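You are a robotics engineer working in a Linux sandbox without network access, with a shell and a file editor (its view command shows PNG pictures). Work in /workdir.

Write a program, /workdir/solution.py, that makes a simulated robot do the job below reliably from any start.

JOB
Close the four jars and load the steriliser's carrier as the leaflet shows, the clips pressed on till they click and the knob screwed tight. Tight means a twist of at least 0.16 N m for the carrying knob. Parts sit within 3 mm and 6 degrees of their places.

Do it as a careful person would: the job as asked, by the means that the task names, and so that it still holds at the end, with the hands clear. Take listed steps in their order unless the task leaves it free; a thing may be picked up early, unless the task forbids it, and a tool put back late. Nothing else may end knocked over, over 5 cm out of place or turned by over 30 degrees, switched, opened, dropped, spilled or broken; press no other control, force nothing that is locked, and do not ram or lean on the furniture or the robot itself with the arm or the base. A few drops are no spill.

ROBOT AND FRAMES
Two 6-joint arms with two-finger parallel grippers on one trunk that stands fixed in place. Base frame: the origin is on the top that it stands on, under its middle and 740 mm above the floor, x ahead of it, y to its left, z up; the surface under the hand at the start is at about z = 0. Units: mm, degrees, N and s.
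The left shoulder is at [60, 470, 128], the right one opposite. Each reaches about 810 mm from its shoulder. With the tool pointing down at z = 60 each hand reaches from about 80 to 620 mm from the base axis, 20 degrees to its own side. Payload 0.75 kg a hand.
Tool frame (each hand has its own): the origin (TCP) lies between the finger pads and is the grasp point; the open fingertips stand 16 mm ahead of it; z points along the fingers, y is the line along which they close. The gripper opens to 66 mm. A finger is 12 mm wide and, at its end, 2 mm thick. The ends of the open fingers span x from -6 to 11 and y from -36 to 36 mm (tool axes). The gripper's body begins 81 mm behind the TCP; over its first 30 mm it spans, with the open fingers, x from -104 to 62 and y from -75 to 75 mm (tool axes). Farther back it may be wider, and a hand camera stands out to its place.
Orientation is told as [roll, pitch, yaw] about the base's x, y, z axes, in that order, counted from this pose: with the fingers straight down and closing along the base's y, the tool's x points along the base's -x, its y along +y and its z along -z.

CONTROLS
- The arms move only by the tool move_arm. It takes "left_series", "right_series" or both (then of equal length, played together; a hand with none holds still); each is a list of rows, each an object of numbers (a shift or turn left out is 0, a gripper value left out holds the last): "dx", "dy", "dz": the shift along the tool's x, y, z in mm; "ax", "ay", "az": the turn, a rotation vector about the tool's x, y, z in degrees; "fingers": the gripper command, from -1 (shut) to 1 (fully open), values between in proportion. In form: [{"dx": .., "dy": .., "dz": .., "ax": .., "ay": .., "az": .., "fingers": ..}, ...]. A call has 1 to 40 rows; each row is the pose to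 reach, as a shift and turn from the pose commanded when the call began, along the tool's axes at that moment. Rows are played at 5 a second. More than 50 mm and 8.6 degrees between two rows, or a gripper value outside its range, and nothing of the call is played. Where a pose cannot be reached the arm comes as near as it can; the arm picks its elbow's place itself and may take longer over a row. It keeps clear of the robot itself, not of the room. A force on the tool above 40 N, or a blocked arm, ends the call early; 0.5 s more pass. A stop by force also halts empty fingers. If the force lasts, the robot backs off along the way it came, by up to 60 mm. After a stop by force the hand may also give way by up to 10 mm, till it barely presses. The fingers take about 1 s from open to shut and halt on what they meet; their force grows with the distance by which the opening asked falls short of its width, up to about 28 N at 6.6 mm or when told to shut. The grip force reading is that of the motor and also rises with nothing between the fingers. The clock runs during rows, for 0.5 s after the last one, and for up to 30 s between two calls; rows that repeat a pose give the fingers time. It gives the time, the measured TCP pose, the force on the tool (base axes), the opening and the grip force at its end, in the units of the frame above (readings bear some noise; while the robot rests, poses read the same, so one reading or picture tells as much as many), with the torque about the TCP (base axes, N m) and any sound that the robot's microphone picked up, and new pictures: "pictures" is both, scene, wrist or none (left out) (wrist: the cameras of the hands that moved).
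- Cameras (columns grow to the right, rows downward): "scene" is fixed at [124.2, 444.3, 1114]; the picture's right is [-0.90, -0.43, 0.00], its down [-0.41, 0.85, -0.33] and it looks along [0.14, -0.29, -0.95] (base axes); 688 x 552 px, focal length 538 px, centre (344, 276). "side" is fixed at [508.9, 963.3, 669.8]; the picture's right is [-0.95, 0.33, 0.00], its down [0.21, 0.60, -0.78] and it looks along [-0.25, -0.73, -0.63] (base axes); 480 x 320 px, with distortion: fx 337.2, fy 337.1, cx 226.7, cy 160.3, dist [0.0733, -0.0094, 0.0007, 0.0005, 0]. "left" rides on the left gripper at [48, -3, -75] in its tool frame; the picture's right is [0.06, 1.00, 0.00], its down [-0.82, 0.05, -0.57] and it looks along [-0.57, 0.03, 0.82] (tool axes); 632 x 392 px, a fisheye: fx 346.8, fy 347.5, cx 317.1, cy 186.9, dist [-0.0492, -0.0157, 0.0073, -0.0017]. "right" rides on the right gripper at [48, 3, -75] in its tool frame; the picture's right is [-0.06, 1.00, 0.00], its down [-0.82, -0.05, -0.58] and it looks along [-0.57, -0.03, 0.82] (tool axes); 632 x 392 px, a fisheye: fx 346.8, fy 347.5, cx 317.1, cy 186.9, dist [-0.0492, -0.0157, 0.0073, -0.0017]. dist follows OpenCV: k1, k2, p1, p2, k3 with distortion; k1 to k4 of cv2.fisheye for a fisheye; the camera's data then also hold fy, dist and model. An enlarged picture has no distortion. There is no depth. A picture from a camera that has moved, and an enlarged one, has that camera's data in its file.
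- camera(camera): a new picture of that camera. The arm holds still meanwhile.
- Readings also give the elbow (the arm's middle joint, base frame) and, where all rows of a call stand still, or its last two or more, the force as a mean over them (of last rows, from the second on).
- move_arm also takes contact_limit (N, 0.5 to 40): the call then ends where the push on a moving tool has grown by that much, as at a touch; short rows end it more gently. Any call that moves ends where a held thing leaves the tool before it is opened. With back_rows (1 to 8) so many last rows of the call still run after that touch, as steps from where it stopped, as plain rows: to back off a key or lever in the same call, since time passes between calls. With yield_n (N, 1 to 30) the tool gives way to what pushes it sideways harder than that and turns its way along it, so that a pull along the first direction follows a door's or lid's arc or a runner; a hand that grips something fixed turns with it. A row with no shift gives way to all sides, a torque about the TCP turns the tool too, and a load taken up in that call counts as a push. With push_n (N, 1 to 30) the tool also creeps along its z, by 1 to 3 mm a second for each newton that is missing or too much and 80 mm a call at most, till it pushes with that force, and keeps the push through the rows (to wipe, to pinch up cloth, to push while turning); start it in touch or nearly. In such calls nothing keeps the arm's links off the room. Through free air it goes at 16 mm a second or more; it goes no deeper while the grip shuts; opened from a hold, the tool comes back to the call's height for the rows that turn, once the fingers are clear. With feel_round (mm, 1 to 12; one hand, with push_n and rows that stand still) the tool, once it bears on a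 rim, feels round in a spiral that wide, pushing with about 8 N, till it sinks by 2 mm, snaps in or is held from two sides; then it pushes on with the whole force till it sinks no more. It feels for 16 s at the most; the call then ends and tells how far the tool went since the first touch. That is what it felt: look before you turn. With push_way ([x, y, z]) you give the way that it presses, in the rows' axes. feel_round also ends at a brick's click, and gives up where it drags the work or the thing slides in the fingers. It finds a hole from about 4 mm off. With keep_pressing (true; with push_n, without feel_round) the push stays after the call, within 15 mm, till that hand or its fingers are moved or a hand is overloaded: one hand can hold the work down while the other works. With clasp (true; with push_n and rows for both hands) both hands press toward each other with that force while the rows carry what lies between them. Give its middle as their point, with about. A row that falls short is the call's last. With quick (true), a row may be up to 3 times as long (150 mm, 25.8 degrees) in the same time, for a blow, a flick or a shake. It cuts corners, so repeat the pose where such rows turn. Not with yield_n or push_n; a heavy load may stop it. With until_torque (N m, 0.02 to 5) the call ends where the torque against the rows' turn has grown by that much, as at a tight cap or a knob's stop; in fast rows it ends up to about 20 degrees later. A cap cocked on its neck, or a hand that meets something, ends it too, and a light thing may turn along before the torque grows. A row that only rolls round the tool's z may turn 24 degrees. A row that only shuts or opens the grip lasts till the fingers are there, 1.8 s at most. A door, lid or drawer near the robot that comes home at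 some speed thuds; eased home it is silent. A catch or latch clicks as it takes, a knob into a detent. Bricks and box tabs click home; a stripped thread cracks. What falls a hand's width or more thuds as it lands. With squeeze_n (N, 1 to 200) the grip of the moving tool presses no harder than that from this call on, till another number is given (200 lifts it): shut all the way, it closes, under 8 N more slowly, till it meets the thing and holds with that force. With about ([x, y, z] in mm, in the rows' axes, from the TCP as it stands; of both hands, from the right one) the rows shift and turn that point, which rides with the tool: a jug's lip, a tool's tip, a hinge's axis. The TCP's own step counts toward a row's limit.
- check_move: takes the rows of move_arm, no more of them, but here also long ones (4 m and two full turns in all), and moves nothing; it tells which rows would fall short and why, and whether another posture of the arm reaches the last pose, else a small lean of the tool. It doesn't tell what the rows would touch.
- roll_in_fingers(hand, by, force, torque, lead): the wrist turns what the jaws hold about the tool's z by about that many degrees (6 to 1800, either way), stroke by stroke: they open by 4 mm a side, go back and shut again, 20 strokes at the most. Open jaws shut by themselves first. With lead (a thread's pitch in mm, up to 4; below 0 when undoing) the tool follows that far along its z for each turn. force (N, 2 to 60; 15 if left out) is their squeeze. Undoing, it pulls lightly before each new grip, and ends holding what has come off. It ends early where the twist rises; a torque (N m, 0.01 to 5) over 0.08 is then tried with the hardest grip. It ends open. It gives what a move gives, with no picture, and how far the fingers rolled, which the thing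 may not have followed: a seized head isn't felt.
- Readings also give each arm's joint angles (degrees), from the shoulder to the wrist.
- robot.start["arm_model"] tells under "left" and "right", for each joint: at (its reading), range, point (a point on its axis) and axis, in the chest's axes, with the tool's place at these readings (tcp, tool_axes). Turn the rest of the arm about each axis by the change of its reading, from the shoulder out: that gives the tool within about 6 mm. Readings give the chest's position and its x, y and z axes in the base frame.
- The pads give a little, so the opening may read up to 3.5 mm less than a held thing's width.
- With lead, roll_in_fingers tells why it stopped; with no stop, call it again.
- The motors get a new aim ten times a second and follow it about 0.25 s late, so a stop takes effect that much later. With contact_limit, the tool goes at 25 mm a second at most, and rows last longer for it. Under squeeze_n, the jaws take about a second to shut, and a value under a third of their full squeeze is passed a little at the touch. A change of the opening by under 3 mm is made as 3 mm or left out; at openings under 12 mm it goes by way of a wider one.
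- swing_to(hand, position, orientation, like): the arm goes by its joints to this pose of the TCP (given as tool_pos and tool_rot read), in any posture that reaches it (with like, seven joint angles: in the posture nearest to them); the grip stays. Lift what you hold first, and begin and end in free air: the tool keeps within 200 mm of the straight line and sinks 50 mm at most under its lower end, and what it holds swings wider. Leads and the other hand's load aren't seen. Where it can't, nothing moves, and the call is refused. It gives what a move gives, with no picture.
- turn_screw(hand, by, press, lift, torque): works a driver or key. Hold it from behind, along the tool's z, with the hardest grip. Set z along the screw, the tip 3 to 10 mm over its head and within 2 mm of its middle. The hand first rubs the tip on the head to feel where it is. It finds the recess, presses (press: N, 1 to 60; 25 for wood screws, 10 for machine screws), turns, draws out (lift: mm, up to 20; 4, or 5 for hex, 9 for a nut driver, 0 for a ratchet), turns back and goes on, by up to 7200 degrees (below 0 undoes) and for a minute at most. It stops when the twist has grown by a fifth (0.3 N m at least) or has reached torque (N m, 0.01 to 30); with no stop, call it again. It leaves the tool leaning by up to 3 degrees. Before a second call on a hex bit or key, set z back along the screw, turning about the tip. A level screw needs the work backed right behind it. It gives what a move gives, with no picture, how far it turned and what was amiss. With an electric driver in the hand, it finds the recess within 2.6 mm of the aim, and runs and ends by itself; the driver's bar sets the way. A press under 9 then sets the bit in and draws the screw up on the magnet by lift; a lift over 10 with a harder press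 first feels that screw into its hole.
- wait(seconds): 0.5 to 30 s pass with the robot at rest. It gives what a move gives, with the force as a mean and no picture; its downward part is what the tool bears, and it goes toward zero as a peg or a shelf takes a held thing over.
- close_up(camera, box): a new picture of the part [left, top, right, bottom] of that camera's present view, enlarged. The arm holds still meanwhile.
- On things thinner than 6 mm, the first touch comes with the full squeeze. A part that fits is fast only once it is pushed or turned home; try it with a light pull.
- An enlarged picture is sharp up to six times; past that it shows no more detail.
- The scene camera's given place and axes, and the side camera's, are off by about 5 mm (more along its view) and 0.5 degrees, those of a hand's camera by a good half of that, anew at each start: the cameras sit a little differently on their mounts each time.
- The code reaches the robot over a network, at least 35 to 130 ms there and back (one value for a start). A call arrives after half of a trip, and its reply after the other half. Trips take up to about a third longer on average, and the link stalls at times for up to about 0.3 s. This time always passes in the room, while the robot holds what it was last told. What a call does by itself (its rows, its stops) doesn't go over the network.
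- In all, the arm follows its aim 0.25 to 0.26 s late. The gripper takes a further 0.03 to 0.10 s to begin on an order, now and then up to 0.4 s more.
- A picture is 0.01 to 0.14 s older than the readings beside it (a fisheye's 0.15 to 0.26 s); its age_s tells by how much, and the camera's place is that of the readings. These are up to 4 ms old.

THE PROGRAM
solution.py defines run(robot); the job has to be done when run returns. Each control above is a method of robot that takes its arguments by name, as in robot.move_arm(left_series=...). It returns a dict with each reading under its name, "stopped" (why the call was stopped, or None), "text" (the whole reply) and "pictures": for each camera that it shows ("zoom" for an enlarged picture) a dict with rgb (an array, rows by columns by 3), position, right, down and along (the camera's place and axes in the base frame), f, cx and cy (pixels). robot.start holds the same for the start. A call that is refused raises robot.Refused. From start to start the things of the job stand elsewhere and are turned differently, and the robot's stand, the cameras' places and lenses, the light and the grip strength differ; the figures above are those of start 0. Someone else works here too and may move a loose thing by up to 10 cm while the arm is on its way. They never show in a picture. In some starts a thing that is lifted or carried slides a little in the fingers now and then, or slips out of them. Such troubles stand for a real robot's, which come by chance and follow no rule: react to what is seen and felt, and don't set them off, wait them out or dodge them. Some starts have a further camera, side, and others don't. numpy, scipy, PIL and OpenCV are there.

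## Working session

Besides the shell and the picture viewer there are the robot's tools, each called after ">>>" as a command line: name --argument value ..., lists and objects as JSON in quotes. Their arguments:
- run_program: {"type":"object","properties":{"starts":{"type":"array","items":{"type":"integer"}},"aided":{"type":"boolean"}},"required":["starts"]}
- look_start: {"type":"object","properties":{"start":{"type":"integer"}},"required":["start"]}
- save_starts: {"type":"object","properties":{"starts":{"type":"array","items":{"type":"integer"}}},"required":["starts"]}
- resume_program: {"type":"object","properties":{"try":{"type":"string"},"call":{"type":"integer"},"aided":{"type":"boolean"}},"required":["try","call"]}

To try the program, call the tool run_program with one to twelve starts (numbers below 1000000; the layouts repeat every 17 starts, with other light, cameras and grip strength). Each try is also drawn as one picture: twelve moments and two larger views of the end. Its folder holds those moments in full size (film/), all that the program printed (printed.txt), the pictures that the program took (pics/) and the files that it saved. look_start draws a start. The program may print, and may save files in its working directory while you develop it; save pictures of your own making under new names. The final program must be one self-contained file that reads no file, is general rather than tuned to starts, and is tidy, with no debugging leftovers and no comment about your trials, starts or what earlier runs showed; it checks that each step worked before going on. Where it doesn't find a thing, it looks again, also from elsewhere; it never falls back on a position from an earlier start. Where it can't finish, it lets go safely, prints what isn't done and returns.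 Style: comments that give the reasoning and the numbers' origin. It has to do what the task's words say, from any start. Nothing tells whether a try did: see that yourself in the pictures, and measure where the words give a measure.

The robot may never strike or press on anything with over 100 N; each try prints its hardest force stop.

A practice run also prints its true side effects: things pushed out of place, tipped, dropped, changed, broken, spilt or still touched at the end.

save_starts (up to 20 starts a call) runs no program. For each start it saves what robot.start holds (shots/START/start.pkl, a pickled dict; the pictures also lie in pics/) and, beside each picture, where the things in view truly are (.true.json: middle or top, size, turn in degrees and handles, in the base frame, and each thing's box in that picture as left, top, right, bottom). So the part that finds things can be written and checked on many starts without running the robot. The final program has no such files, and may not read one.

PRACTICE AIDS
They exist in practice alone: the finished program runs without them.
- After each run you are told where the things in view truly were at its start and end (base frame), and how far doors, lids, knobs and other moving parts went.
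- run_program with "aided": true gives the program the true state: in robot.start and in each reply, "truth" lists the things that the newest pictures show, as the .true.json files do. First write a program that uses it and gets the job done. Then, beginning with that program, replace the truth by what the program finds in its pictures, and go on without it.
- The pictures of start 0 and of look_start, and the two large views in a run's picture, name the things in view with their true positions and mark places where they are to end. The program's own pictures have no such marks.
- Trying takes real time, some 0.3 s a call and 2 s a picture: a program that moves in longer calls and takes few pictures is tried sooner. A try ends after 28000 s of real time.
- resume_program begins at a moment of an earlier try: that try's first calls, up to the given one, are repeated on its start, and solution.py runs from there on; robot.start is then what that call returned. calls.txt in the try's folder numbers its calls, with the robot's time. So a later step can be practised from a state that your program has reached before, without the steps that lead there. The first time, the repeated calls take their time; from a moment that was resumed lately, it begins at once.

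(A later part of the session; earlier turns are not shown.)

```bash
cd /workdir; cat src/d_room.py src/e_edges.py
```

```text
# ---------------------------------------------------------------------------------------------
# Keeping clear of things
# ---------------------------------------------------------------------------------------------

def block(x, y, top, radius=0.0, half=(0.0, 0.0), yaw=0.0):
    """An obstacle that stands on the table: a rectangle widened by a radius, up to a height."""
    return np.array([x, y, yaw, *half, radius, top], float)


# The trunk's pole and foot and the arms' feet, measured in the scene pictures.
ROBOT_BLOCKS = [block(0, 0, 1200, 25), block(0, 0, 60, 55)] + [
    part for y in (470, -470) for part in (block(60, y, 25, 105), block(60, y, 165, 65))]


def finger_outline(opening, levels):
    """For each level (tool z) the finger's span in x and its inner and outer y.

    Measured in close-ups that one hand took of the other: the fingers are wedges whose inner
    faces part by 4 degrees toward the hand.
    """
    half = opening / 2
    return (np.interp(levels, [-58, -40, 16], [-26, -18.7, -1.7]),
            np.interp(levels, [-58, -20, 16], [29, 16, 8.2]),
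            half + np.interp(levels, [-80, 16], [7, 0]),
            half + np.interp(levels, [-60, -20, 16], [28, 15.2, 1.85]))


def hand_balls(opening):
    """Balls (x, y, z, radius) in the tool frame that cover the hand, margin included.

    The margin grows from the fingertips, which the hand camera guides, to the hand's body.
    """
    levels = np.array([16, 9, 0, -10, -22, -34, -46, -58, -70])
    balls = [grid(np.linspace(left, right, 3 if z > -5 else 5), [-outer, -inner, inner, outer], z,
                  np.interp(z, [-58, 16], [3.5, 0.8]))
             for z, left, right, inner, outer in zip(levels, *finger_outline(opening, levels))]
    balls += [grid([-18, 0, 18], np.linspace(-66, 66, 9), [-92], [15]),        # the fingers' rail
              grid([34, 50], [0], [-85], [17]),                                # the camera
              grid([-101, -88, -72], [-11, 11], [-110, -132], [18]),           # the box opposite it
              grid([0], [0], [-135, -165, -200], [48])]                        # motor and wrist
    return np.vstack(balls)


def carried(pose, balls):
    """Balls taken along by a pose, or by each pose of a stack."""
    centres = apply(pose, balls[:, :3])
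    return np.concatenate([centres, np.broadcast_to(balls[:, 3:], centres.shape[:-1] + (1,))], -1)


def beside(x, y, obstacle):
    """How far these places are from a block, seen from above; below 0 inside it."""
    middle_x, middle_y, yaw, half_x, half_y, rounding, _ = obstacle
    cos, sin = np.cos(np.radians(yaw)), np.sin(np.radians(yaw))
    u = np.abs(cos * (x - middle_x) + sin * (y - middle_y)) - half_x
    v = np.abs(cos * (y - middle_y) - sin * (x - middle_x)) - half_y
    return np.hypot(np.maximum(u, 0), np.maximum(v, 0)) + np.minimum(np.maximum(u, v), 0) - rounding


def clearance(balls, blocks, enough=40.0):
    """The least gap between each set of balls and the blocks or the table, up to enough."""
    x, y, z, radius = np.moveaxis(balls, -1, 0)
    gaps = np.minimum(z - radius, enough)
    for obstacle in blocks:
        middle_x, middle_y, _, half_x, half_y, rounding, top = obstacle
        span = np.hypot(half_x, half_y) + rounding + enough + radius.max(initial=0)
        if x.size and x.min() - span < middle_x < x.max() + span and y.min() - span < middle_y < y.max() + span:
            near = (z - radius < top + enough) & (np.abs(x - middle_x) < span) & (np.abs(y - middle_y) < span)
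            aside, above = beside(x[near], y[near], obstacle), z[near] - top
            outside = np.hypot(np.maximum(aside, 0), np.maximum(above, 0))
            gaps[near] = np.minimum(gaps[near], outside + np.minimum(np.maximum(aside, above), 0) - radius[near])
    return gaps.min(-1)


def arm_clearance(arm, joints, balls, blocks, enough=40.0):
    """The clearance of the forearm, and of balls that ride with the tool, at each posture."""
    _, fore, tool = arm.links(joints)
    forearm = grid(np.linspace(0, 270, 10), [0], [0], [38])
    return clearance(np.concatenate([carried(tool, balls), carried(fore, forearm)], -2), blocks, enough)


def travel(joints):
    """The length of a joint move, in steps of 2 degrees of the arm or 6 of the wrist."""
    return np.max(np.abs(joints) / [2, 2, 2, 6, 6, 6], -1)


def between(*postures):
    return np.vstack([np.linspace(a, b, int(travel(b - a)) + 2)[1:] for a, b in zip(postures, postures[1:])])


def lowest(tool, balls):
    return np.min(apply(tool, balls[:, :3])[..., 2] - balls[:, 3], -1)


def ways_out(arm, joints, balls):
    """The posture itself, and others that are lifted to various heights, drawn in and swung aside."""
    height, reach, aside = grid([110, 175, 225, 280], [600, 380], [0, -8, 8]).T
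    tool = arm.tool(joints)
    rise = np.maximum(height - lowest(tool, balls), 0)
    wrist = tool[:3, 3] - HAND_LENGTH * tool[:3, 2] - SHOULDERS[arm.side][:3, 3]
    room = np.minimum(reach, np.sqrt(np.maximum(595 ** 2 - (wrist[2] + rise) ** 2, 1)))     # 595: the elbow's limit
    pull = wrist[:2, None] * (np.minimum(1, room / length(wrist[:2])) - 1)
    lifted = arm.solve(shift(*pull, rise) @ tool)
    lifted[np.abs(lifted - joints)[:, [3, 5]].max(1) > 60, 3:] = joints[3:]     # rather than flip the wrist
    lifted[:, 0] += aside
    return np.vstack([joints, np.clip(lifted, JOINT_LOW, JOINT_HIGH)])


def route(arm, goal, balls, blocks):
    """A path to the goal posture: straight if that is free, else up, across and down."""
    ends = np.array([arm.joints, goal])
    tips, floors, gaps = arm.tool(ends)[:, :3, 3], lowest(arm.tool(ends), balls), arm_clearance(arm, ends, balls, blocks)

    def risk(path):
        # On the way the arm trails its path by a centimetre or two, so it needs 28 mm, and it stays
        # above a jar's height in case one has been moved. Near the ends it only has to gain room.
        tools = arm.tool(path)
        far = length(tools[..., None, :3, 3] - tips)
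        need = np.minimum(28, np.min(gaps + 0.15 * far, -1) - 1)
        short = (need - arm_clearance(arm, path, balls, blocks)) / np.maximum(need, 2)
        low = np.minimum(95, np.min(floors + 0.6 * far, -1) - 25) - lowest(tools, balls)
        return np.where(short.max(-1) < 0.7, 60 * short.max(-1).clip(0) + low.max(-1).clip(0), np.inf)

    if risk(between(*ends)) == 0:
        return between(*ends)
    outs, ins = (ways_out(arm, end, balls) for end in ends)
    out_costs, in_costs = (travel(ways - end) + risk(np.linspace(end, ways, 16, axis=1))
                           for end, ways in zip(ends, (outs, ins)))
    bounds = out_costs[:, None] + travel(outs[:, None] - ins) + in_costs
    best, least = None, np.inf
    for i, j in zip(*np.unravel_index(np.argsort(bounds, None), bounds.shape)):
        if bounds[i, j] >= least:
            break
        cost = bounds[i, j] + risk(between(outs[i], ins[j]))
        if cost < least:
            best, least = between(ends[0], outs[i], ins[j], goal), cost
    if best is None:
        raise Trouble(f"no free way for the {arm.side} arm")
    return best


# ---------------------------------------------------------------------------------------------
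# Finding a shape's pose by its edges
# ---------------------------------------------------------------------------------------------
# A shape is a table of samples along its edges. A row holds the point, the edge's direction, the
# normals of the two faces that meet there, and how much the sample counts when none, one or both
# of these faces look at the camera.
POINT, ALONG, FACE_A, FACE_B, COUNTS = (slice(i, i + 3) for i in range(0, 15, 3))
SHARP, SOFT, OUTLINE, HOLLOW, GLASS, UNSEEN = (
    (0, 1, 1), (0, 1, 0.4), (0, 1, 0), (0, 0, 0.5), (0.4, 1, 0.7), (0, 0, 0))


def edge(start, end, face_a, face_b, counts, step=2.5):
    start, end = np.array(start, float), np.array(end, float)
    parts = max(1, round(length(end - start) / step))
    return np.array([[*(start + (end - start) * (i + 0.5) / parts), *unit(end - start), *face_a, *face_b, *counts]
                     for i in range(parts)])


def moved(pose, edges):
    """The samples carried by a pose, or a copy of them for each pose of a stack."""
    vectors = edges[:, :12].reshape(-1, 3) @ np.swapaxes(pose[..., :3, :3], -1, -2)
    vectors[..., ::4, :] += pose[..., None, :3, 3]
    vectors = vectors.reshape(-1, 12)
    return np.hstack([vectors, np.tile(edges[:, COUNTS], (len(vectors) // len(edges), 1))])


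def lathe(*profile, step=2.5):
    """A round body; its profile of (radius, height, counts) runs up the outside and down the inside."""
    corners = np.array([[radius, 0, height] for radius, height, _ in profile], float)
    faces = unit(np.cross([0, 1, 0], np.diff(corners, axis=0)))
    edges = []
    for corner, (_, _, counts), below, above in zip(corners[1:], profile[1:], faces, faces[1:]):
        if any(counts):
            angles = np.linspace(0, 360, max(16, round(2 * np.pi * corner[0] / step)), endpoint=False)
            edges.append(moved(turn("z", angles), np.array([[*corner, 0, 1, 0, *below, *above, *counts]])))
    # A smooth side has an edge only where it turns away from the camera.
    for start, end, face, (_, _, counts) in zip(corners, corners[1:], faces, profile[1:]):
        if face[0] > 0.7 and length(end - start) > 3 and any(counts):
            halves = apply(turn("z", [-5, 5]), [face])[:, 0]
            edges.append(moved(turn("z", np.arange(0, 360, 10)), edge(start, end, *halves, OUTLINE, step)))
    return np.vstack(edges)


def prism(corners, low, high, counts=SHARP, step=2.5):
    """A polygon, given anticlockwise, drawn out from one height to another."""
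    corners = np.array(corners, float)
    ahead = np.roll(corners, -1, 0)
    faces = unit(np.cross(np.pad(ahead - corners, [(0, 0), (0, 1)]), [0, 0, 1]))
    edges = []
    for a, b, face, before in zip(corners, ahead, faces, np.roll(faces, 1, 0)):
        edges += [edge([*a, z], [*b, z], face, [0, 0, up], counts, step) for z, up in ((low, -1), (high, 1))]
        bend = np.cross(before, face)[2]
        edges.append(edge([*a, low], [*a, high], before, face,
                          counts if bend > 0.5 else OUTLINE if bend > 0 else HOLLOW if bend < -0.5 else UNSEEN, step))
    return np.vstack(edges)


def cuboid(left, right, front, back, low, high, counts=SHARP, step=2.5):
    return prism([(left, front), (right, front), (right, back), (left, back)], low, high, counts, step)


def unobstructed(points, eye, pillars):
    """Which points the eye sees past these upright cylinders (x, y, radius, top)."""
    free = np.ones(len(points), bool)
    sight = eye - points
    for x, y, radius, top in pillars:
        offset = [x, y] - points[:, :2]
        below_top = np.clip((top - points[:, 2]) / np.maximum(sight[:, 2], 1e-6), 0, 1)
        nearest = np.clip(np.sum(offset * sight[:, :2], 1) / (length(sight[:, :2]) ** 2 + 1e-6), 0, below_top)
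        free &= (below_top == 0) | (length(offset - nearest[:, None] * sight[:, :2]) > radius)
    return free


class Shape:
    """The edges of a thing. With a tone, a measure of its colour, only rises of that tone count."""

    def __init__(self, *edges, tone=None):
        self.edges = np.vstack(edges)
        self.tone = tone

    def deformed(self, matrix):
        return Shape(moved(matrix, self.edges), tone=self.tone)

    def outline(self, view, pose, pillars=()):
        """The samples that face the camera, how much each counts, and which of them nothing hides."""
        sight = apply(inverse(pose), [view.eye]) - self.edges[:, POINT]
        facing = sum(np.sum(sight * self.edges[:, face], 1) > 0 for face in (FACE_A, FACE_B))
        counts = np.choose(facing, self.edges[:, COUNTS].T)
        edges, counts = self.edges[counts > 0], counts[counts > 0]
        points = apply(pose, edges[:, POINT])
        return edges, counts, view.shows(view.pixels(points)) & unobstructed(points, view.eye, pillars)

    def image(self, view):
        return view.layer(self.tone, lambda: cv2.GaussianBlur(
            view.colours if self.tone is None else self.tone(view.colours).astype(np.float32), (0, 0), 0.6))


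def project(view, poses, edges):
    """Each sample's pixel, and the direction in the picture that leads out across its edge."""
    pixels, ahead, outward = (view.pixels(apply(poses, edges[:, POINT] + 0.1 * way))
                              for way in (0, edges[:, ALONG], edges[:, FACE_A] + edges[:, FACE_B]))
    across = unit(ahead - pixels)[..., ::-1] * [1, -1]
    return pixels, across * np.copysign(1, np.sum(across * (outward - pixels), -1))[..., None]


def nearest_edges(image, pixels, across, width):
    """How far across each sample the likeliest edge lies (pixels), and how steep it is."""
    steps = np.arange(-round(5 * width) - 3, round(5 * width) + 4) / 2
    aside = np.array([-1.5, 0, 1.5])[:, None, None, None] * (across[:, None, ::-1] * [1, -1])
    places = (pixels[:, None] + steps[:, None] * across[:, None] + aside).astype(np.float32)
    strips = [cv2.remap(image, strip, None, cv2.INTER_CUBIC, borderMode=cv2.BORDER_REPLICATE) for strip in places]
    profile = sum(strips) / 3
    slope, lengthwise = profile[:, :-2] - profile[:, 2:], (strips[2] - strips[0])[:, 1:-1] / 3
    slope, lengthwise = ((length(slope), length(lengthwise)) if image.ndim == 3
                         else (np.maximum(slope, 0), np.abs(lengthwise)))
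    slope = np.sqrt(np.maximum(slope ** 2 - (2 * lengthwise) ** 2, 0))     # drops edges over 27 degrees askew
    before, here, after = slope[:, :-2], slope[:, 1:-1], slope[:, 2:]
    peaks = np.sqrt(here) * ((here > before) & (here >= after)) * np.exp(-0.5 * (steps[2:-2] / width) ** 2)
    best = np.arange(len(pixels)), peaks.argmax(1)
    between_steps = 0.25 * (before - after)[best] / np.minimum((before + after - 2 * here)[best], -1e-6)
    return steps[2:-2][best[1]] + np.clip(between_steps, -0.25, 0.25), here[best] * (peaks[best] > 0)


class Fit:
    """The pose, close to a first guess, at which a shape's edges lie on those in the views.

    doubt holds the guess's six standard deviations, or, in columns, the ways in which it may be
    wrong. score is the share of the samples in sight that lie on an edge; seen is the share of all
    samples that are in sight; weight is the inverse covariance that the pictures alone give;
    change is how far the edges lie from those of the guess, in pixels.
    """

    FAINT, CLEAR = 1.2, 6.0     # steepness (grey levels per pixel) of picture noise and of a sure edge
    SCATTER = 0.1               # pixels; what is left of the errors when all samples are averaged

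    def __init__(self, shape, views, guess, doubt, start=None, widths=(3, 2, 1.4, 1, 1), pillars=()):
        modes = np.diag(doubt) if np.ndim(doubt) == 1 else doubt
        self.pose = guess if start is None else start
        amounts = np.linalg.lstsq(modes, gap(self.pose, guess), rcond=None)[0]
        for width in widths:
            slopes, misses, steep, counts, total = map(np.concatenate, zip(
                *(self.compare(shape, view, width, pillars) for view in views)))
            sure = np.clip((steep - self.FAINT) / (self.CLEAR - self.FAINT), 0, 1) ** 0.5
            step = np.zeros(len(amounts))
            for _ in range(4):
                left = misses - slopes @ modes @ step
                weights = counts * sure / (1 + (2 * left / width) ** 2) / (total.mean() * (width * self.SCATTER) ** 2)
                self.weight = slopes.T * weights @ slopes
                step = np.linalg.solve(modes.T @ self.weight @ modes + np.eye(len(step)),
                                       modes.T @ (slopes.T @ (weights * misses)) - amounts)
            amounts += step
            self.pose = nudge(guess, modes @ amounts)
        self.score = np.sum(counts * sure * np.exp(-0.5 * (left / widths[-1]) ** 2)) / max(counts.sum(), 1e-6)
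        self.seen = counts.sum() / total.sum()
        self.change = np.sqrt(np.sum(weights * (slopes @ modes @ amounts) ** 2) / max(weights.sum(), 1e-9))

    def compare(self, shape, view, width, pillars):
        edges, counts, free = shape.outline(view, self.pose, pillars)
        pixels, across = project(view, self.pose, edges)
        nudged = view.pixels(apply(nudge(self.pose, 0.01 * np.eye(6)), edges[:, POINT]))
        slopes = np.sum((nudged - pixels) * across, -1).T / 0.01
        misses, steep = nearest_edges(shape.image(view), np.clip(pixels, -9, 9999), across, width)
        return slopes, misses, steep, counts * free, [counts.sum()]


def edge_field(image, hidden, blur):
    """At each pixel, the edges nearby as a vector; colour edges have no sign, so their angle is doubled."""
    image = cv2.GaussianBlur(image, (0, 0), max(0.5, blur / 3))
    right, down = (cv2.Sobel(image, cv2.CV_32F, *order, scale=max(1, blur / 2) / 8) for order in ((1, 0), (0, 1)))
    if image.ndim == 3:
        dot = functools.partial(np.einsum, "ijk,ijk->ij")
        field = np.dstack([dot(right, right) - dot(down, down), 2 * dot(right, down)])
        field /= length(field)[..., None] + (0.6 * Fit.CLEAR) ** 2
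    else:
        field = -np.dstack([right, down])
        field /= length(field)[..., None] + Fit.CLEAR
    return cv2.GaussianBlur(field * ~hidden[..., None], (0, 0), blur)


def scan(shape, view, guesses, shifts, step, keep, pillars):
    """Try each guess at each shift, which lie step mm apart, and give the best few poses."""
    blur = max(1.0, round(1.1 * step * view.scale(guesses[0])) / 2)
    image = shape.image(view)
    field = view.layer((shape.tone, blur), lambda: edge_field(image, view.hidden, blur))
    scores = []
    for guess in guesses:
        edges, counts, _ = shape.outline(view, guess)
        few = np.random.default_rng(0).permutation(len(edges))[:220]
        points = apply(guess, edges[few, POINT])
        counts = counts[few] * unobstructed(points, view.eye, pillars) / counts[few].sum()
        right, down = project(view, guess, edges[few])[1].T
        expected = [right * right - down * down, 2 * right * down] if image.ndim == 3 else [right, down]
        places = view.pixels(points + shifts[:, None]).astype(np.float32)
        found = cv2.remap(field, places, None, cv2.INTER_LINEAR)
        scores.append(found.reshape(len(shifts), -1) @ (np.transpose(expected) * counts[:, None]).ravel())
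    poses = (shift(*shifts.T) @ np.array(guesses)[:, None]).reshape(-1, 4, 4)
    order = np.argsort(-np.ravel(scores))[:400]
    marks = apply(poses[order], shape.edges[::len(shape.edges) // 12, POINT])
    best = []
    for i in range(len(order)):
        if len(best) < keep and all(length(marks[i] - marks[j]).max() > 2.1 * step for j in best):
            best.append(i)
    return poses[order[best]]


def locate(shape, view, guesses, doubt, spread, step, plane=np.eye(3), keep=3, pillars=(), centred=False):
    """The best fit within spread mm of the guesses, along the first two columns of plane.

    The doubt is counted from the first guess if centred, else from each pose that the scan finds.
    """
    span = np.arange(-round(spread / step), round(spread / step) + 1) * step
    scale = view.scale(guesses[0])
    last = max(1.0, 0.3 * scale)    # the shapes are true to about 0.3 mm
    widths = [*np.geomspace(max(0.8 * step * scale, 2 * last), last, 5), last]
    fits = [Fit(shape, [view], guesses[0] if centred else start, doubt, start, widths, pillars)
            for start in scan(shape, view, guesses, grid(span, span, [0]) @ plane.T, step, keep, pillars)]
    return max(fits, key=lambda fit: fit.score)


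def about(point, pose, doubt):
    """The ways in which a pose may be wrong, if it turns about this point and not its origin."""
    return gap(shift(*point) @ to_pose(0.01 * np.diag(doubt)) @ shift(*-np.asarray(point)) @ pose, pose).T / 0.01
```

```bash
cd /workdir; cat src/f_shapes.py src/g_find.py
```

```text
# ---------------------------------------------------------------------------------------------
# The things, as measured in close-ups from many sides
# ---------------------------------------------------------------------------------------------

def darkness(colours):
    return -np.minimum(colours.mean(-1), 110)


def finger_shape(opening):
    """The three edges of each finger that the hand camera sees against the background."""
    (left, *_, tip_left), (_, right, _, tip_right), (inner, *_, tip_inner), (_, outer, _, tip_outer) = (
        finger_outline(opening, [-40, -20, 0, 16]))
    lines = [([tip_right - 1, tip_inner, 16], [tip_left + 1, tip_inner, 16], [0, -1, 1]),
             ([tip_left, tip_inner, 16], [left, inner, -40], [-1, -1, 0]),
             ([tip_right, tip_outer, 16], [right, outer, -20], [1, 1, 0])]
    return Shape(*(edge(*(np.multiply(v, [1, side, 1]) for v in (start, end, out, out)), (1, 1, 1), step=1.5)
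                   for start, end, out in lines for side in (1, -1)), tone=darkness)


# The carrier's frame has the thermometer's tube on its y axis. Its tray stands on feet, 6 mm high.
RING_RADIUS, RING_TOP, TUBE_Y, TUBE_TOP = 66.05, 26.0, 88.05, 62.1
FLOOR, JAR_FOOT, WASHER_TOP, STUD_TOP = 9.0, 12.0, 135.0, 147.0
CARRIER_SHAPE = Shape(
    lathe((0, 6, UNSEEN), (107, 6, (0, 0.3, 0)), (107, 22, SHARP), (102.9, 22, SHARP), (102.9, FLOOR, UNSEEN), step=6),
    moved(turn("z", [45, 135, 225, 315]) @ shift(RING_RADIUS),
          lathe((29.8, FLOOR, UNSEEN), (29.8, RING_TOP, SHARP), (27.9, RING_TOP, SHARP), (27.9, FLOOR, HOLLOW),
                (0, FLOOR, UNSEEN), step=4)),
    moved(shift(0, TUBE_Y), lathe((11.2, RING_TOP, UNSEEN), (11.2, TUBE_TOP, SHARP), (9.65, TUBE_TOP, SHARP),
                                  (9.65, FLOOR, UNSEEN), step=2)),
    lathe((3.95, 46, UNSEEN), (3.95, 121, OUTLINE), (3.95, 122, UNSEEN), step=5),
    lathe((0, 132, UNSEEN), (9, 132, OUTLINE), (9, 134.4, SOFT), (3.9, WASHER_TOP, UNSEEN), (3.9, 146, OUTLINE),
          (3, STUD_TOP, SOFT), (0, STUD_TOP, UNSEEN), step=1.5))


def orangeness(colours):
    """High on a seal, and about nothing on wood, steel and glass."""
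    return colours @ np.float32([1.0, -1.6, 0.6])


def greenness(colours):
    """Clear glass hardly differs in brightness from what lies behind it, but it tints it green."""
    tint = cv2.GaussianBlur(colours @ np.float32([-0.3, 1, -0.7]) / (colours[..., 1] + 10), (0, 0), 0.8)
    return np.clip(1200 * (tint - np.median(tint[::4, ::4])), -70, 150)


def brightness(colours):
    return colours[..., 0]


def warmth(colours):
    return colours @ np.float32([1.5, 0.0, -1.5])


# Round things have their origin in the middle of their underside.
JAR_SHAPE = Shape(lathe(
    (0, 0, UNSEEN), (24, 0, (0, 0.6, 0)), (25.7, 2.5, (0, 0.6, 0)), (25.7, 68, (0, 0.1, 0)), (28.6, 72, OUTLINE),
    (28.6, 77, OUTLINE), (0, 77, UNSEEN)), tone=greenness)
# From close above, the thin wall hardly shows and the fruit's edges mislead; the flange is plain.
FLANGE_SHAPE = Shape(lathe((0, 72, UNSEEN), (28.6, 72, OUTLINE), (28.6, 77, OUTLINE), (0, 77, UNSEEN), step=1.5),
                     tone=greenness)
LID_SHAPE = Shape(lathe(
    (0, 0, UNSEEN), (15.5, 0, (0.4, 0.4, 0.4)), (18.2, 6.9, (0.3, 0.3, 0.3)), (28.5, 6.9, (0.2, 1, 0.2)),
    (28.5, 15.4, (0, 1, 0.2)), (27, 17, (0, 1, 0.3)), (0, 17, UNSEEN)))
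KNOB_SHAPE = Shape(lathe(
    (0, 0, UNSEEN), (11.7, 0, (0, 0.3, 0)), (11.7, 13, UNSEEN), (17.2, 15.6, OUTLINE), (18, 28.7, OUTLINE),
    (17.5, 30.4, OUTLINE), (15, 32, OUTLINE), (0, 32, UNSEEN), step=1.5), tone=darkness)
THERMOMETER_SHAPE = Shape(
    lathe((7.3, 55, UNSEEN), (7.3, 163, OUTLINE), (7.3, 164, UNSEEN), step=4),
    lathe((0, 166.6, UNSEEN), (8.3, 166.6, OUTLINE), (8.3, 184, SOFT), (0, 184, UNSEEN), step=1.5))


def seal_shape():
    """The ring, with its tab along x."""
    ring = lathe((23.1, 0.4, UNSEEN), (28.6, 0.4, OUTLINE), (28.6, 2.8, OUTLINE), (23.1, 2.8, OUTLINE),
                 (23.1, 0.4, OUTLINE), (28.6, 0.4, UNSEEN))
    tab = cuboid(26, 39.3, -5, 5, 1, 2.4, OUTLINE, step=0.8)
    return Shape(ring[(ring[:, 0] < 25) | (np.abs(ring[:, 1]) > 6)], tab[tab[:, 0] > 29.5], tone=orangeness)


def clip_shape():
    """The bar along x with its origin under the middle, the legs below and the block on top."""
    leg = [(29.8, 0), (29.8, -17), (32.8, -23.4), (34, -23.4), (32.4, 1.6)]
    band = prism(leg + [(-x, z) for x, z in leg[::-1]], -7, 7, SOFT, step=2)
    top = cuboid(-13.1, 13.1, -6.8, 6.8, 1.6, 10.4, SOFT, step=1.5)
    return Shape(moved(turn("x", 90), band), top[top[:, 2] > 2])


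def stand_shape():
    body = cuboid(-28, 28, -28, 28, 5, 45, SOFT)
    return Shape(cuboid(-39.8, 39.8, -39.8, 39.8, 1, 5, OUTLINE), body[body[:, 2] > 5.1],
                 lathe((12, 45, UNSEEN), (8, 45, SOFT), (8, 30, UNSEEN)))


RACK_SHAPE = Shape(cuboid(-40, 40, -166, 166, 0, 5, OUTLINE, step=5), tone=warmth)
# An A3 sheet that leans back by 30 degrees; its origin is the middle of its lower edge.
LEAFLET_SHAPE = Shape(moved(turn("y", 30), cuboid(0, 1, -210, 210, 0, 301, OUTLINE, step=8)), tone=brightness)


# ---------------------------------------------------------------------------------------------
# Finding things anywhere on the table
# ---------------------------------------------------------------------------------------------
# Colour proposes places, and the fit of the edges decides. Colours are first balanced so that the
# table has this one, which takes out each camera's cast and brightness.
TABLE_COLOUR = np.array([122.0, 138.0, 144.0])
PLAN_STEP = 2.0
PLAN_X, PLAN_Y = np.arange(-60, 860, PLAN_STEP), np.arange(-780, 780, PLAN_STEP)


def close_to(values, wanted, width):
    return np.exp(-0.5 * ((values - wanted) / width) ** 2)


def has_hue(wanted, width):
    def cue(colours):
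        hue, saturation, _ = cv2.split(cv2.cvtColor(colours, cv2.COLOR_RGB2HSV))
        return close_to(wrap(hue - wanted), 0, width) * np.clip((saturation - 0.12) / 0.3, 0, 1)
    return cue


def has_tint(red, blue, width):
    """For pale things: red and blue are given as parts of green."""
    def cue(colours):
        r, g, b = cv2.split(colours + 4)
        return close_to(r / g, red, width) * close_to(b / g, blue, width)
    return cue


def is_bright(colours):
    return np.clip((brightness(colours) - 148) / 25, 0, 1)


def is_dark(colours):
    return np.clip((100 - colours.mean(-1)) / 35, 0, 1)


def is_rough(colours):
    """Bare steel mirrors the table's colour, and shows only by its glints and shadows."""
    smooth = cv2.medianBlur(colours.clip(0, 255).astype(np.uint8), 21)
    return np.clip(length(colours - smooth) / 30 - 0.3, 0, 1)


class Kind:
    """What the things of one sort look like, and how they may rest on the table.

    cue rates colours, and patch is the ring (inner radius, outer radius, height) that it fills.
    rests are pairs of a pose over that patch's middle and the turns that look different there.
    A thing counts as seen when its cue and its edges reach the two numbers in enough.
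    """

    def __init__(self, name, count, shape, cue, patch, rests, enough, spread=12, step=2):
        self.name, self.count, self.shape, self.cue, self.patch = name, count, shape, cue, patch
        self.rests, self.enough, self.spread, self.step = rests, enough, spread, step
        self.points = np.vstack([[0, 0, 0], shape.edges[:, POINT]])


UPRIGHT = (np.eye(4), [0])
ANY_TURN = np.arange(0, 360, 8)
# The flange is wider than the body, so a jar on its side lifts its mouth by 2 degrees.
JAR_ON_SIDE = (shift(0, 0, 27.2) @ turn("y", 87.8) @ shift(0, 0, -40), ANY_TURN)
CLIP_ON_SIDE = (shift(0, 0, 7) @ turn("x", 90) @ shift(0, 0, 6), ANY_TURN)
CLIP_ON_LEGS = (shift(0, 0, 23.4), ANY_TURN[ANY_TURN < 180])
WOOD = has_hue(33, 12)

LEAFLET = Kind("leaflet", 1, LEAFLET_SHAPE, is_bright, (0, 210, 60),
               [(shift(-70), np.arange(-15, 16, 3))], (0.1, 0.4), spread=112, step=8)
CARRIER = Kind("carrier", 1, CARRIER_SHAPE, has_tint(1.02, 0.98, 0.05), (0, 105, 16),
               [(np.eye(4), np.arange(0, 90, 3))], (0.3, 0.5))
STAND = Kind("stand", 1, stand_shape(), WOOD, (0, 40, 25), [(np.eye(4), np.arange(0, 90, 6))], (0.6, 0.6))
SEAL = Kind("seal", 4, seal_shape(), has_hue(16, 9), (22, 29, 20), [(shift(0, 0, 16), ANY_TURN)], (0.35, 0.6))
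RACK = Kind("rack", 1, RACK_SHAPE, WOOD, (0, 170, 6), [(np.eye(4), np.arange(0, 180, 4))], (0.06, 0.5),
            spread=96, step=8)
JARS = [Kind(name + " jar", 1, JAR_SHAPE, has_hue(hue, width), (0, 25, 45), [UPRIGHT, JAR_ON_SIDE], (0.25, 0.35))
        for name, hue, width in (("cherry", 358, 14), ("bean", 100, 22), ("mirabelle", 47, 10), ("damson", 275, 25))]
LID = Kind("lid", 4, LID_SHAPE, has_tint(0.92, 0.95, 0.04), (0, 28, 12), [UPRIGHT], (0.25, 0.6))
KNOB = Kind("knob", 1, KNOB_SHAPE, is_dark, (0, 18, 28), [UPRIGHT], (0.6, 0.55))
THERMOMETER = Kind("thermometer", 1, THERMOMETER_SHAPE, has_hue(4, 12), (0, 9, 185), [(shift(0, 0, 6), [0])],
                   (0.4, 0.5))
CLIP = Kind("clip", 4, clip_shape(), is_rough, (0, 34, 7), [CLIP_ON_SIDE, CLIP_ON_LEGS], (0.19, 0.57))
# Big and plain things come first, since what they cover is left out when looking for the rest.
KINDS = [CARRIER, LEAFLET, STAND, SEAL, RACK, *JARS, LID, KNOB, THERMOMETER, CLIP]


class Thing:
    def __init__(self, kind, pose):
        self.kind, self.pose = kind, pose

    @property
    def points(self):
        return apply(self.pose, self.kind.points)

    @property
    def middle(self):
        return (self.points.min(0) + self.points.max(0)) / 2

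    def shape_from(self, eye):
        end_on = abs(unit(eye - self.middle) @ self.pose[:3, 2]) > 0.75
        return FLANGE_SHAPE if self.kind in JARS and end_on else self.kind.shape

    def blocks(self):
        yaw, top = bearing(self.pose[:3, 0]), self.points[:, 2].max()
        if self.kind is CARRIER:
            (x, y, _), tube = apply(self.pose, [[0, 0, 0], [0, TUBE_Y, 0]])
            return [block(x, y, RING_TOP, 107), block(x, y, WASHER_TOP, 9), block(x, y, STUD_TOP, 4),
                    block(*tube[:2], TUBE_TOP, 11.2)]
        if self.kind is LEAFLET:    # steps that cover its slope and its back leg
            return [block(*apply(self.pose, [[150 + front / 2, 0, 0]])[0, :2], (front + 15) * 1.73, 0,
                          (150 - front / 2, 212), yaw) for front in range(0, 150, 15)]
        if self.kind in (*JARS, LID, KNOB, THERMOMETER) and lean(self.pose) < 10:
            return [block(*self.middle[:2], top, np.ptp(self.points[:, 0]) / 2)]
        centre, size, angle = cv2.minAreaRect(self.points[:, :2].astype(np.float32))
        return [block(*centre, 16 if self.kind is RACK else top, 0, np.divide(size, 2), angle)]


def plan_view(view, height):
    """The balanced colours on a level plane, seen from above, and where the picture shows them."""
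    def make():
        pixels = view.pixels(grid(PLAN_X, PLAN_Y, [height])).reshape(len(PLAN_X), len(PLAN_Y), 2)
        soft = view.layer("soft", lambda: cv2.GaussianBlur(view.colours, (0, 0), 1.0))
        colours, shown = cv2.remap(soft, pixels.astype(np.float32), None, cv2.INTER_LINEAR), view.shows(pixels)
        middle = shown & (np.abs(PLAN_X - 330) < 280)[:, None] & (np.abs(PLAN_Y) < 580)
        bluer = colours[middle] if middle.any() else TABLE_COLOUR[None]
        bluer = bluer[bluer[:, 2] - bluer[:, 0] >= np.median(bluer[:, 2] - bluer[:, 0])]
        return (colours * TABLE_COLOUR / np.median(bluer, 0)).astype(np.float32), shown, pixels
    return view.layer(("plan", height), make)


def off_table(view):
    """For each place of the plan, how far it lies beyond the table's edge; below 0 on the table."""
    def make():
        colours, shown, _ = plan_view(view, 0)
        bare = shown & (has_tint(0.887, 1.042, 0.05)(colours) > 0.3) & (colours[..., 1] > 80)
        wide = cv2.morphologyEx(bare.astype(np.uint8), cv2.MORPH_OPEN, np.ones((13, 13)))
        outline = np.zeros_like(wide)
        if wide.any():
            cv2.fillConvexPoly(outline, cv2.convexHull(cv2.findNonZero(wide)), 1)
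        beyond = PLAN_STEP * (ndimage.distance_transform_edt(1 - outline) - ndimage.distance_transform_edt(outline))
        robot = np.min([beside(PLAN_X[:, None], PLAN_Y, part) for part in ROBOT_BLOCKS], 0)
        return np.where(robot > 5, beyond, np.inf)
    return view.layer("table", make)


def search(kind, view, others):
    """The things of this kind that the view may show beside the others, the surest first."""
    inner, outer, height = kind.patch
    colours, _, pixels = plan_view(view, height)
    cover = view.at(view.pose)
    for other in others:
        if (kind, other.kind) not in ((SEAL, RACK), (RACK, SEAL), (THERMOMETER, STAND), (STAND, THERMOMETER)):
            cover.hide(other.points, 4 * view.scale(other.pose))
    span = np.arange(-(outer + 20) // PLAN_STEP, (outer + 20) // PLAN_STEP + 1) * PLAN_STEP
    radius = np.hypot(span[:, None], span)
    patch = (radius >= inner) & (radius <= outer)
    round_it = (radius < inner - 6) | (np.abs(radius - outer - 12) < 6)
    # A tall thing may lean out over the edge, while the floor's pattern would pass for low ones.
    cue, free = kind.cue(colours).astype(np.float32), cover.shows(pixels) & (off_table(view) < min(20, 3 * height - 30))
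    rating = (cv2.filter2D(cue * free, -1, patch / patch.sum())
              - cv2.filter2D(cue * free, -1, round_it / round_it.sum())) * free
    peaks = np.argwhere((rating == ndimage.maximum_filter(rating, outer)) & (rating > kind.enough[0]))
    found = []
    for i, j in peaks[np.argsort(-rating[tuple(peaks.T)])][:3 * kind.count]:
        fits = [locate(kind.shape, cover, shift(PLAN_X[i], PLAN_Y[j]) @ turn("z", turns) @ rest,
                       [3 * kind.step, 3 * kind.step, 6, 0.4, 0.4, 10], kind.spread, kind.step)
                for rest, turns in kind.rests]
        best = np.argmax([fit.score + 0.08 * (fit is fits[0]) for fit in fits])
        # Its height is better known from how it rests than from its size in the picture.
        fit, sight = fits[best], fits[best].pose[:3, 3] - view.eye
        thing = Thing(kind, shift(*(sight * (kind.rests[best][0][2, 3] - fit.pose[2, 3]) / sight[2])) @ fit.pose)
        thing.sureness = fit.score + 0.3 * rating[i, j]
        thing.cue, thing.score, thing.seen = rating[i, j], fit.score, fit.seen  # DEV
        thing.sure = fit.score > kind.enough[1] and fit.seen > 0.45
        found.append(thing)
    view.layers = {"table": off_table(view)}      # the others are large, and few are needed twice
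    found.sort(key=lambda thing: (not thing.sure, -thing.sureness))
    return [thing for i, thing in enumerate(found)
            if all(length(thing.middle - better.middle) > 25 for better in found[:i])]
```

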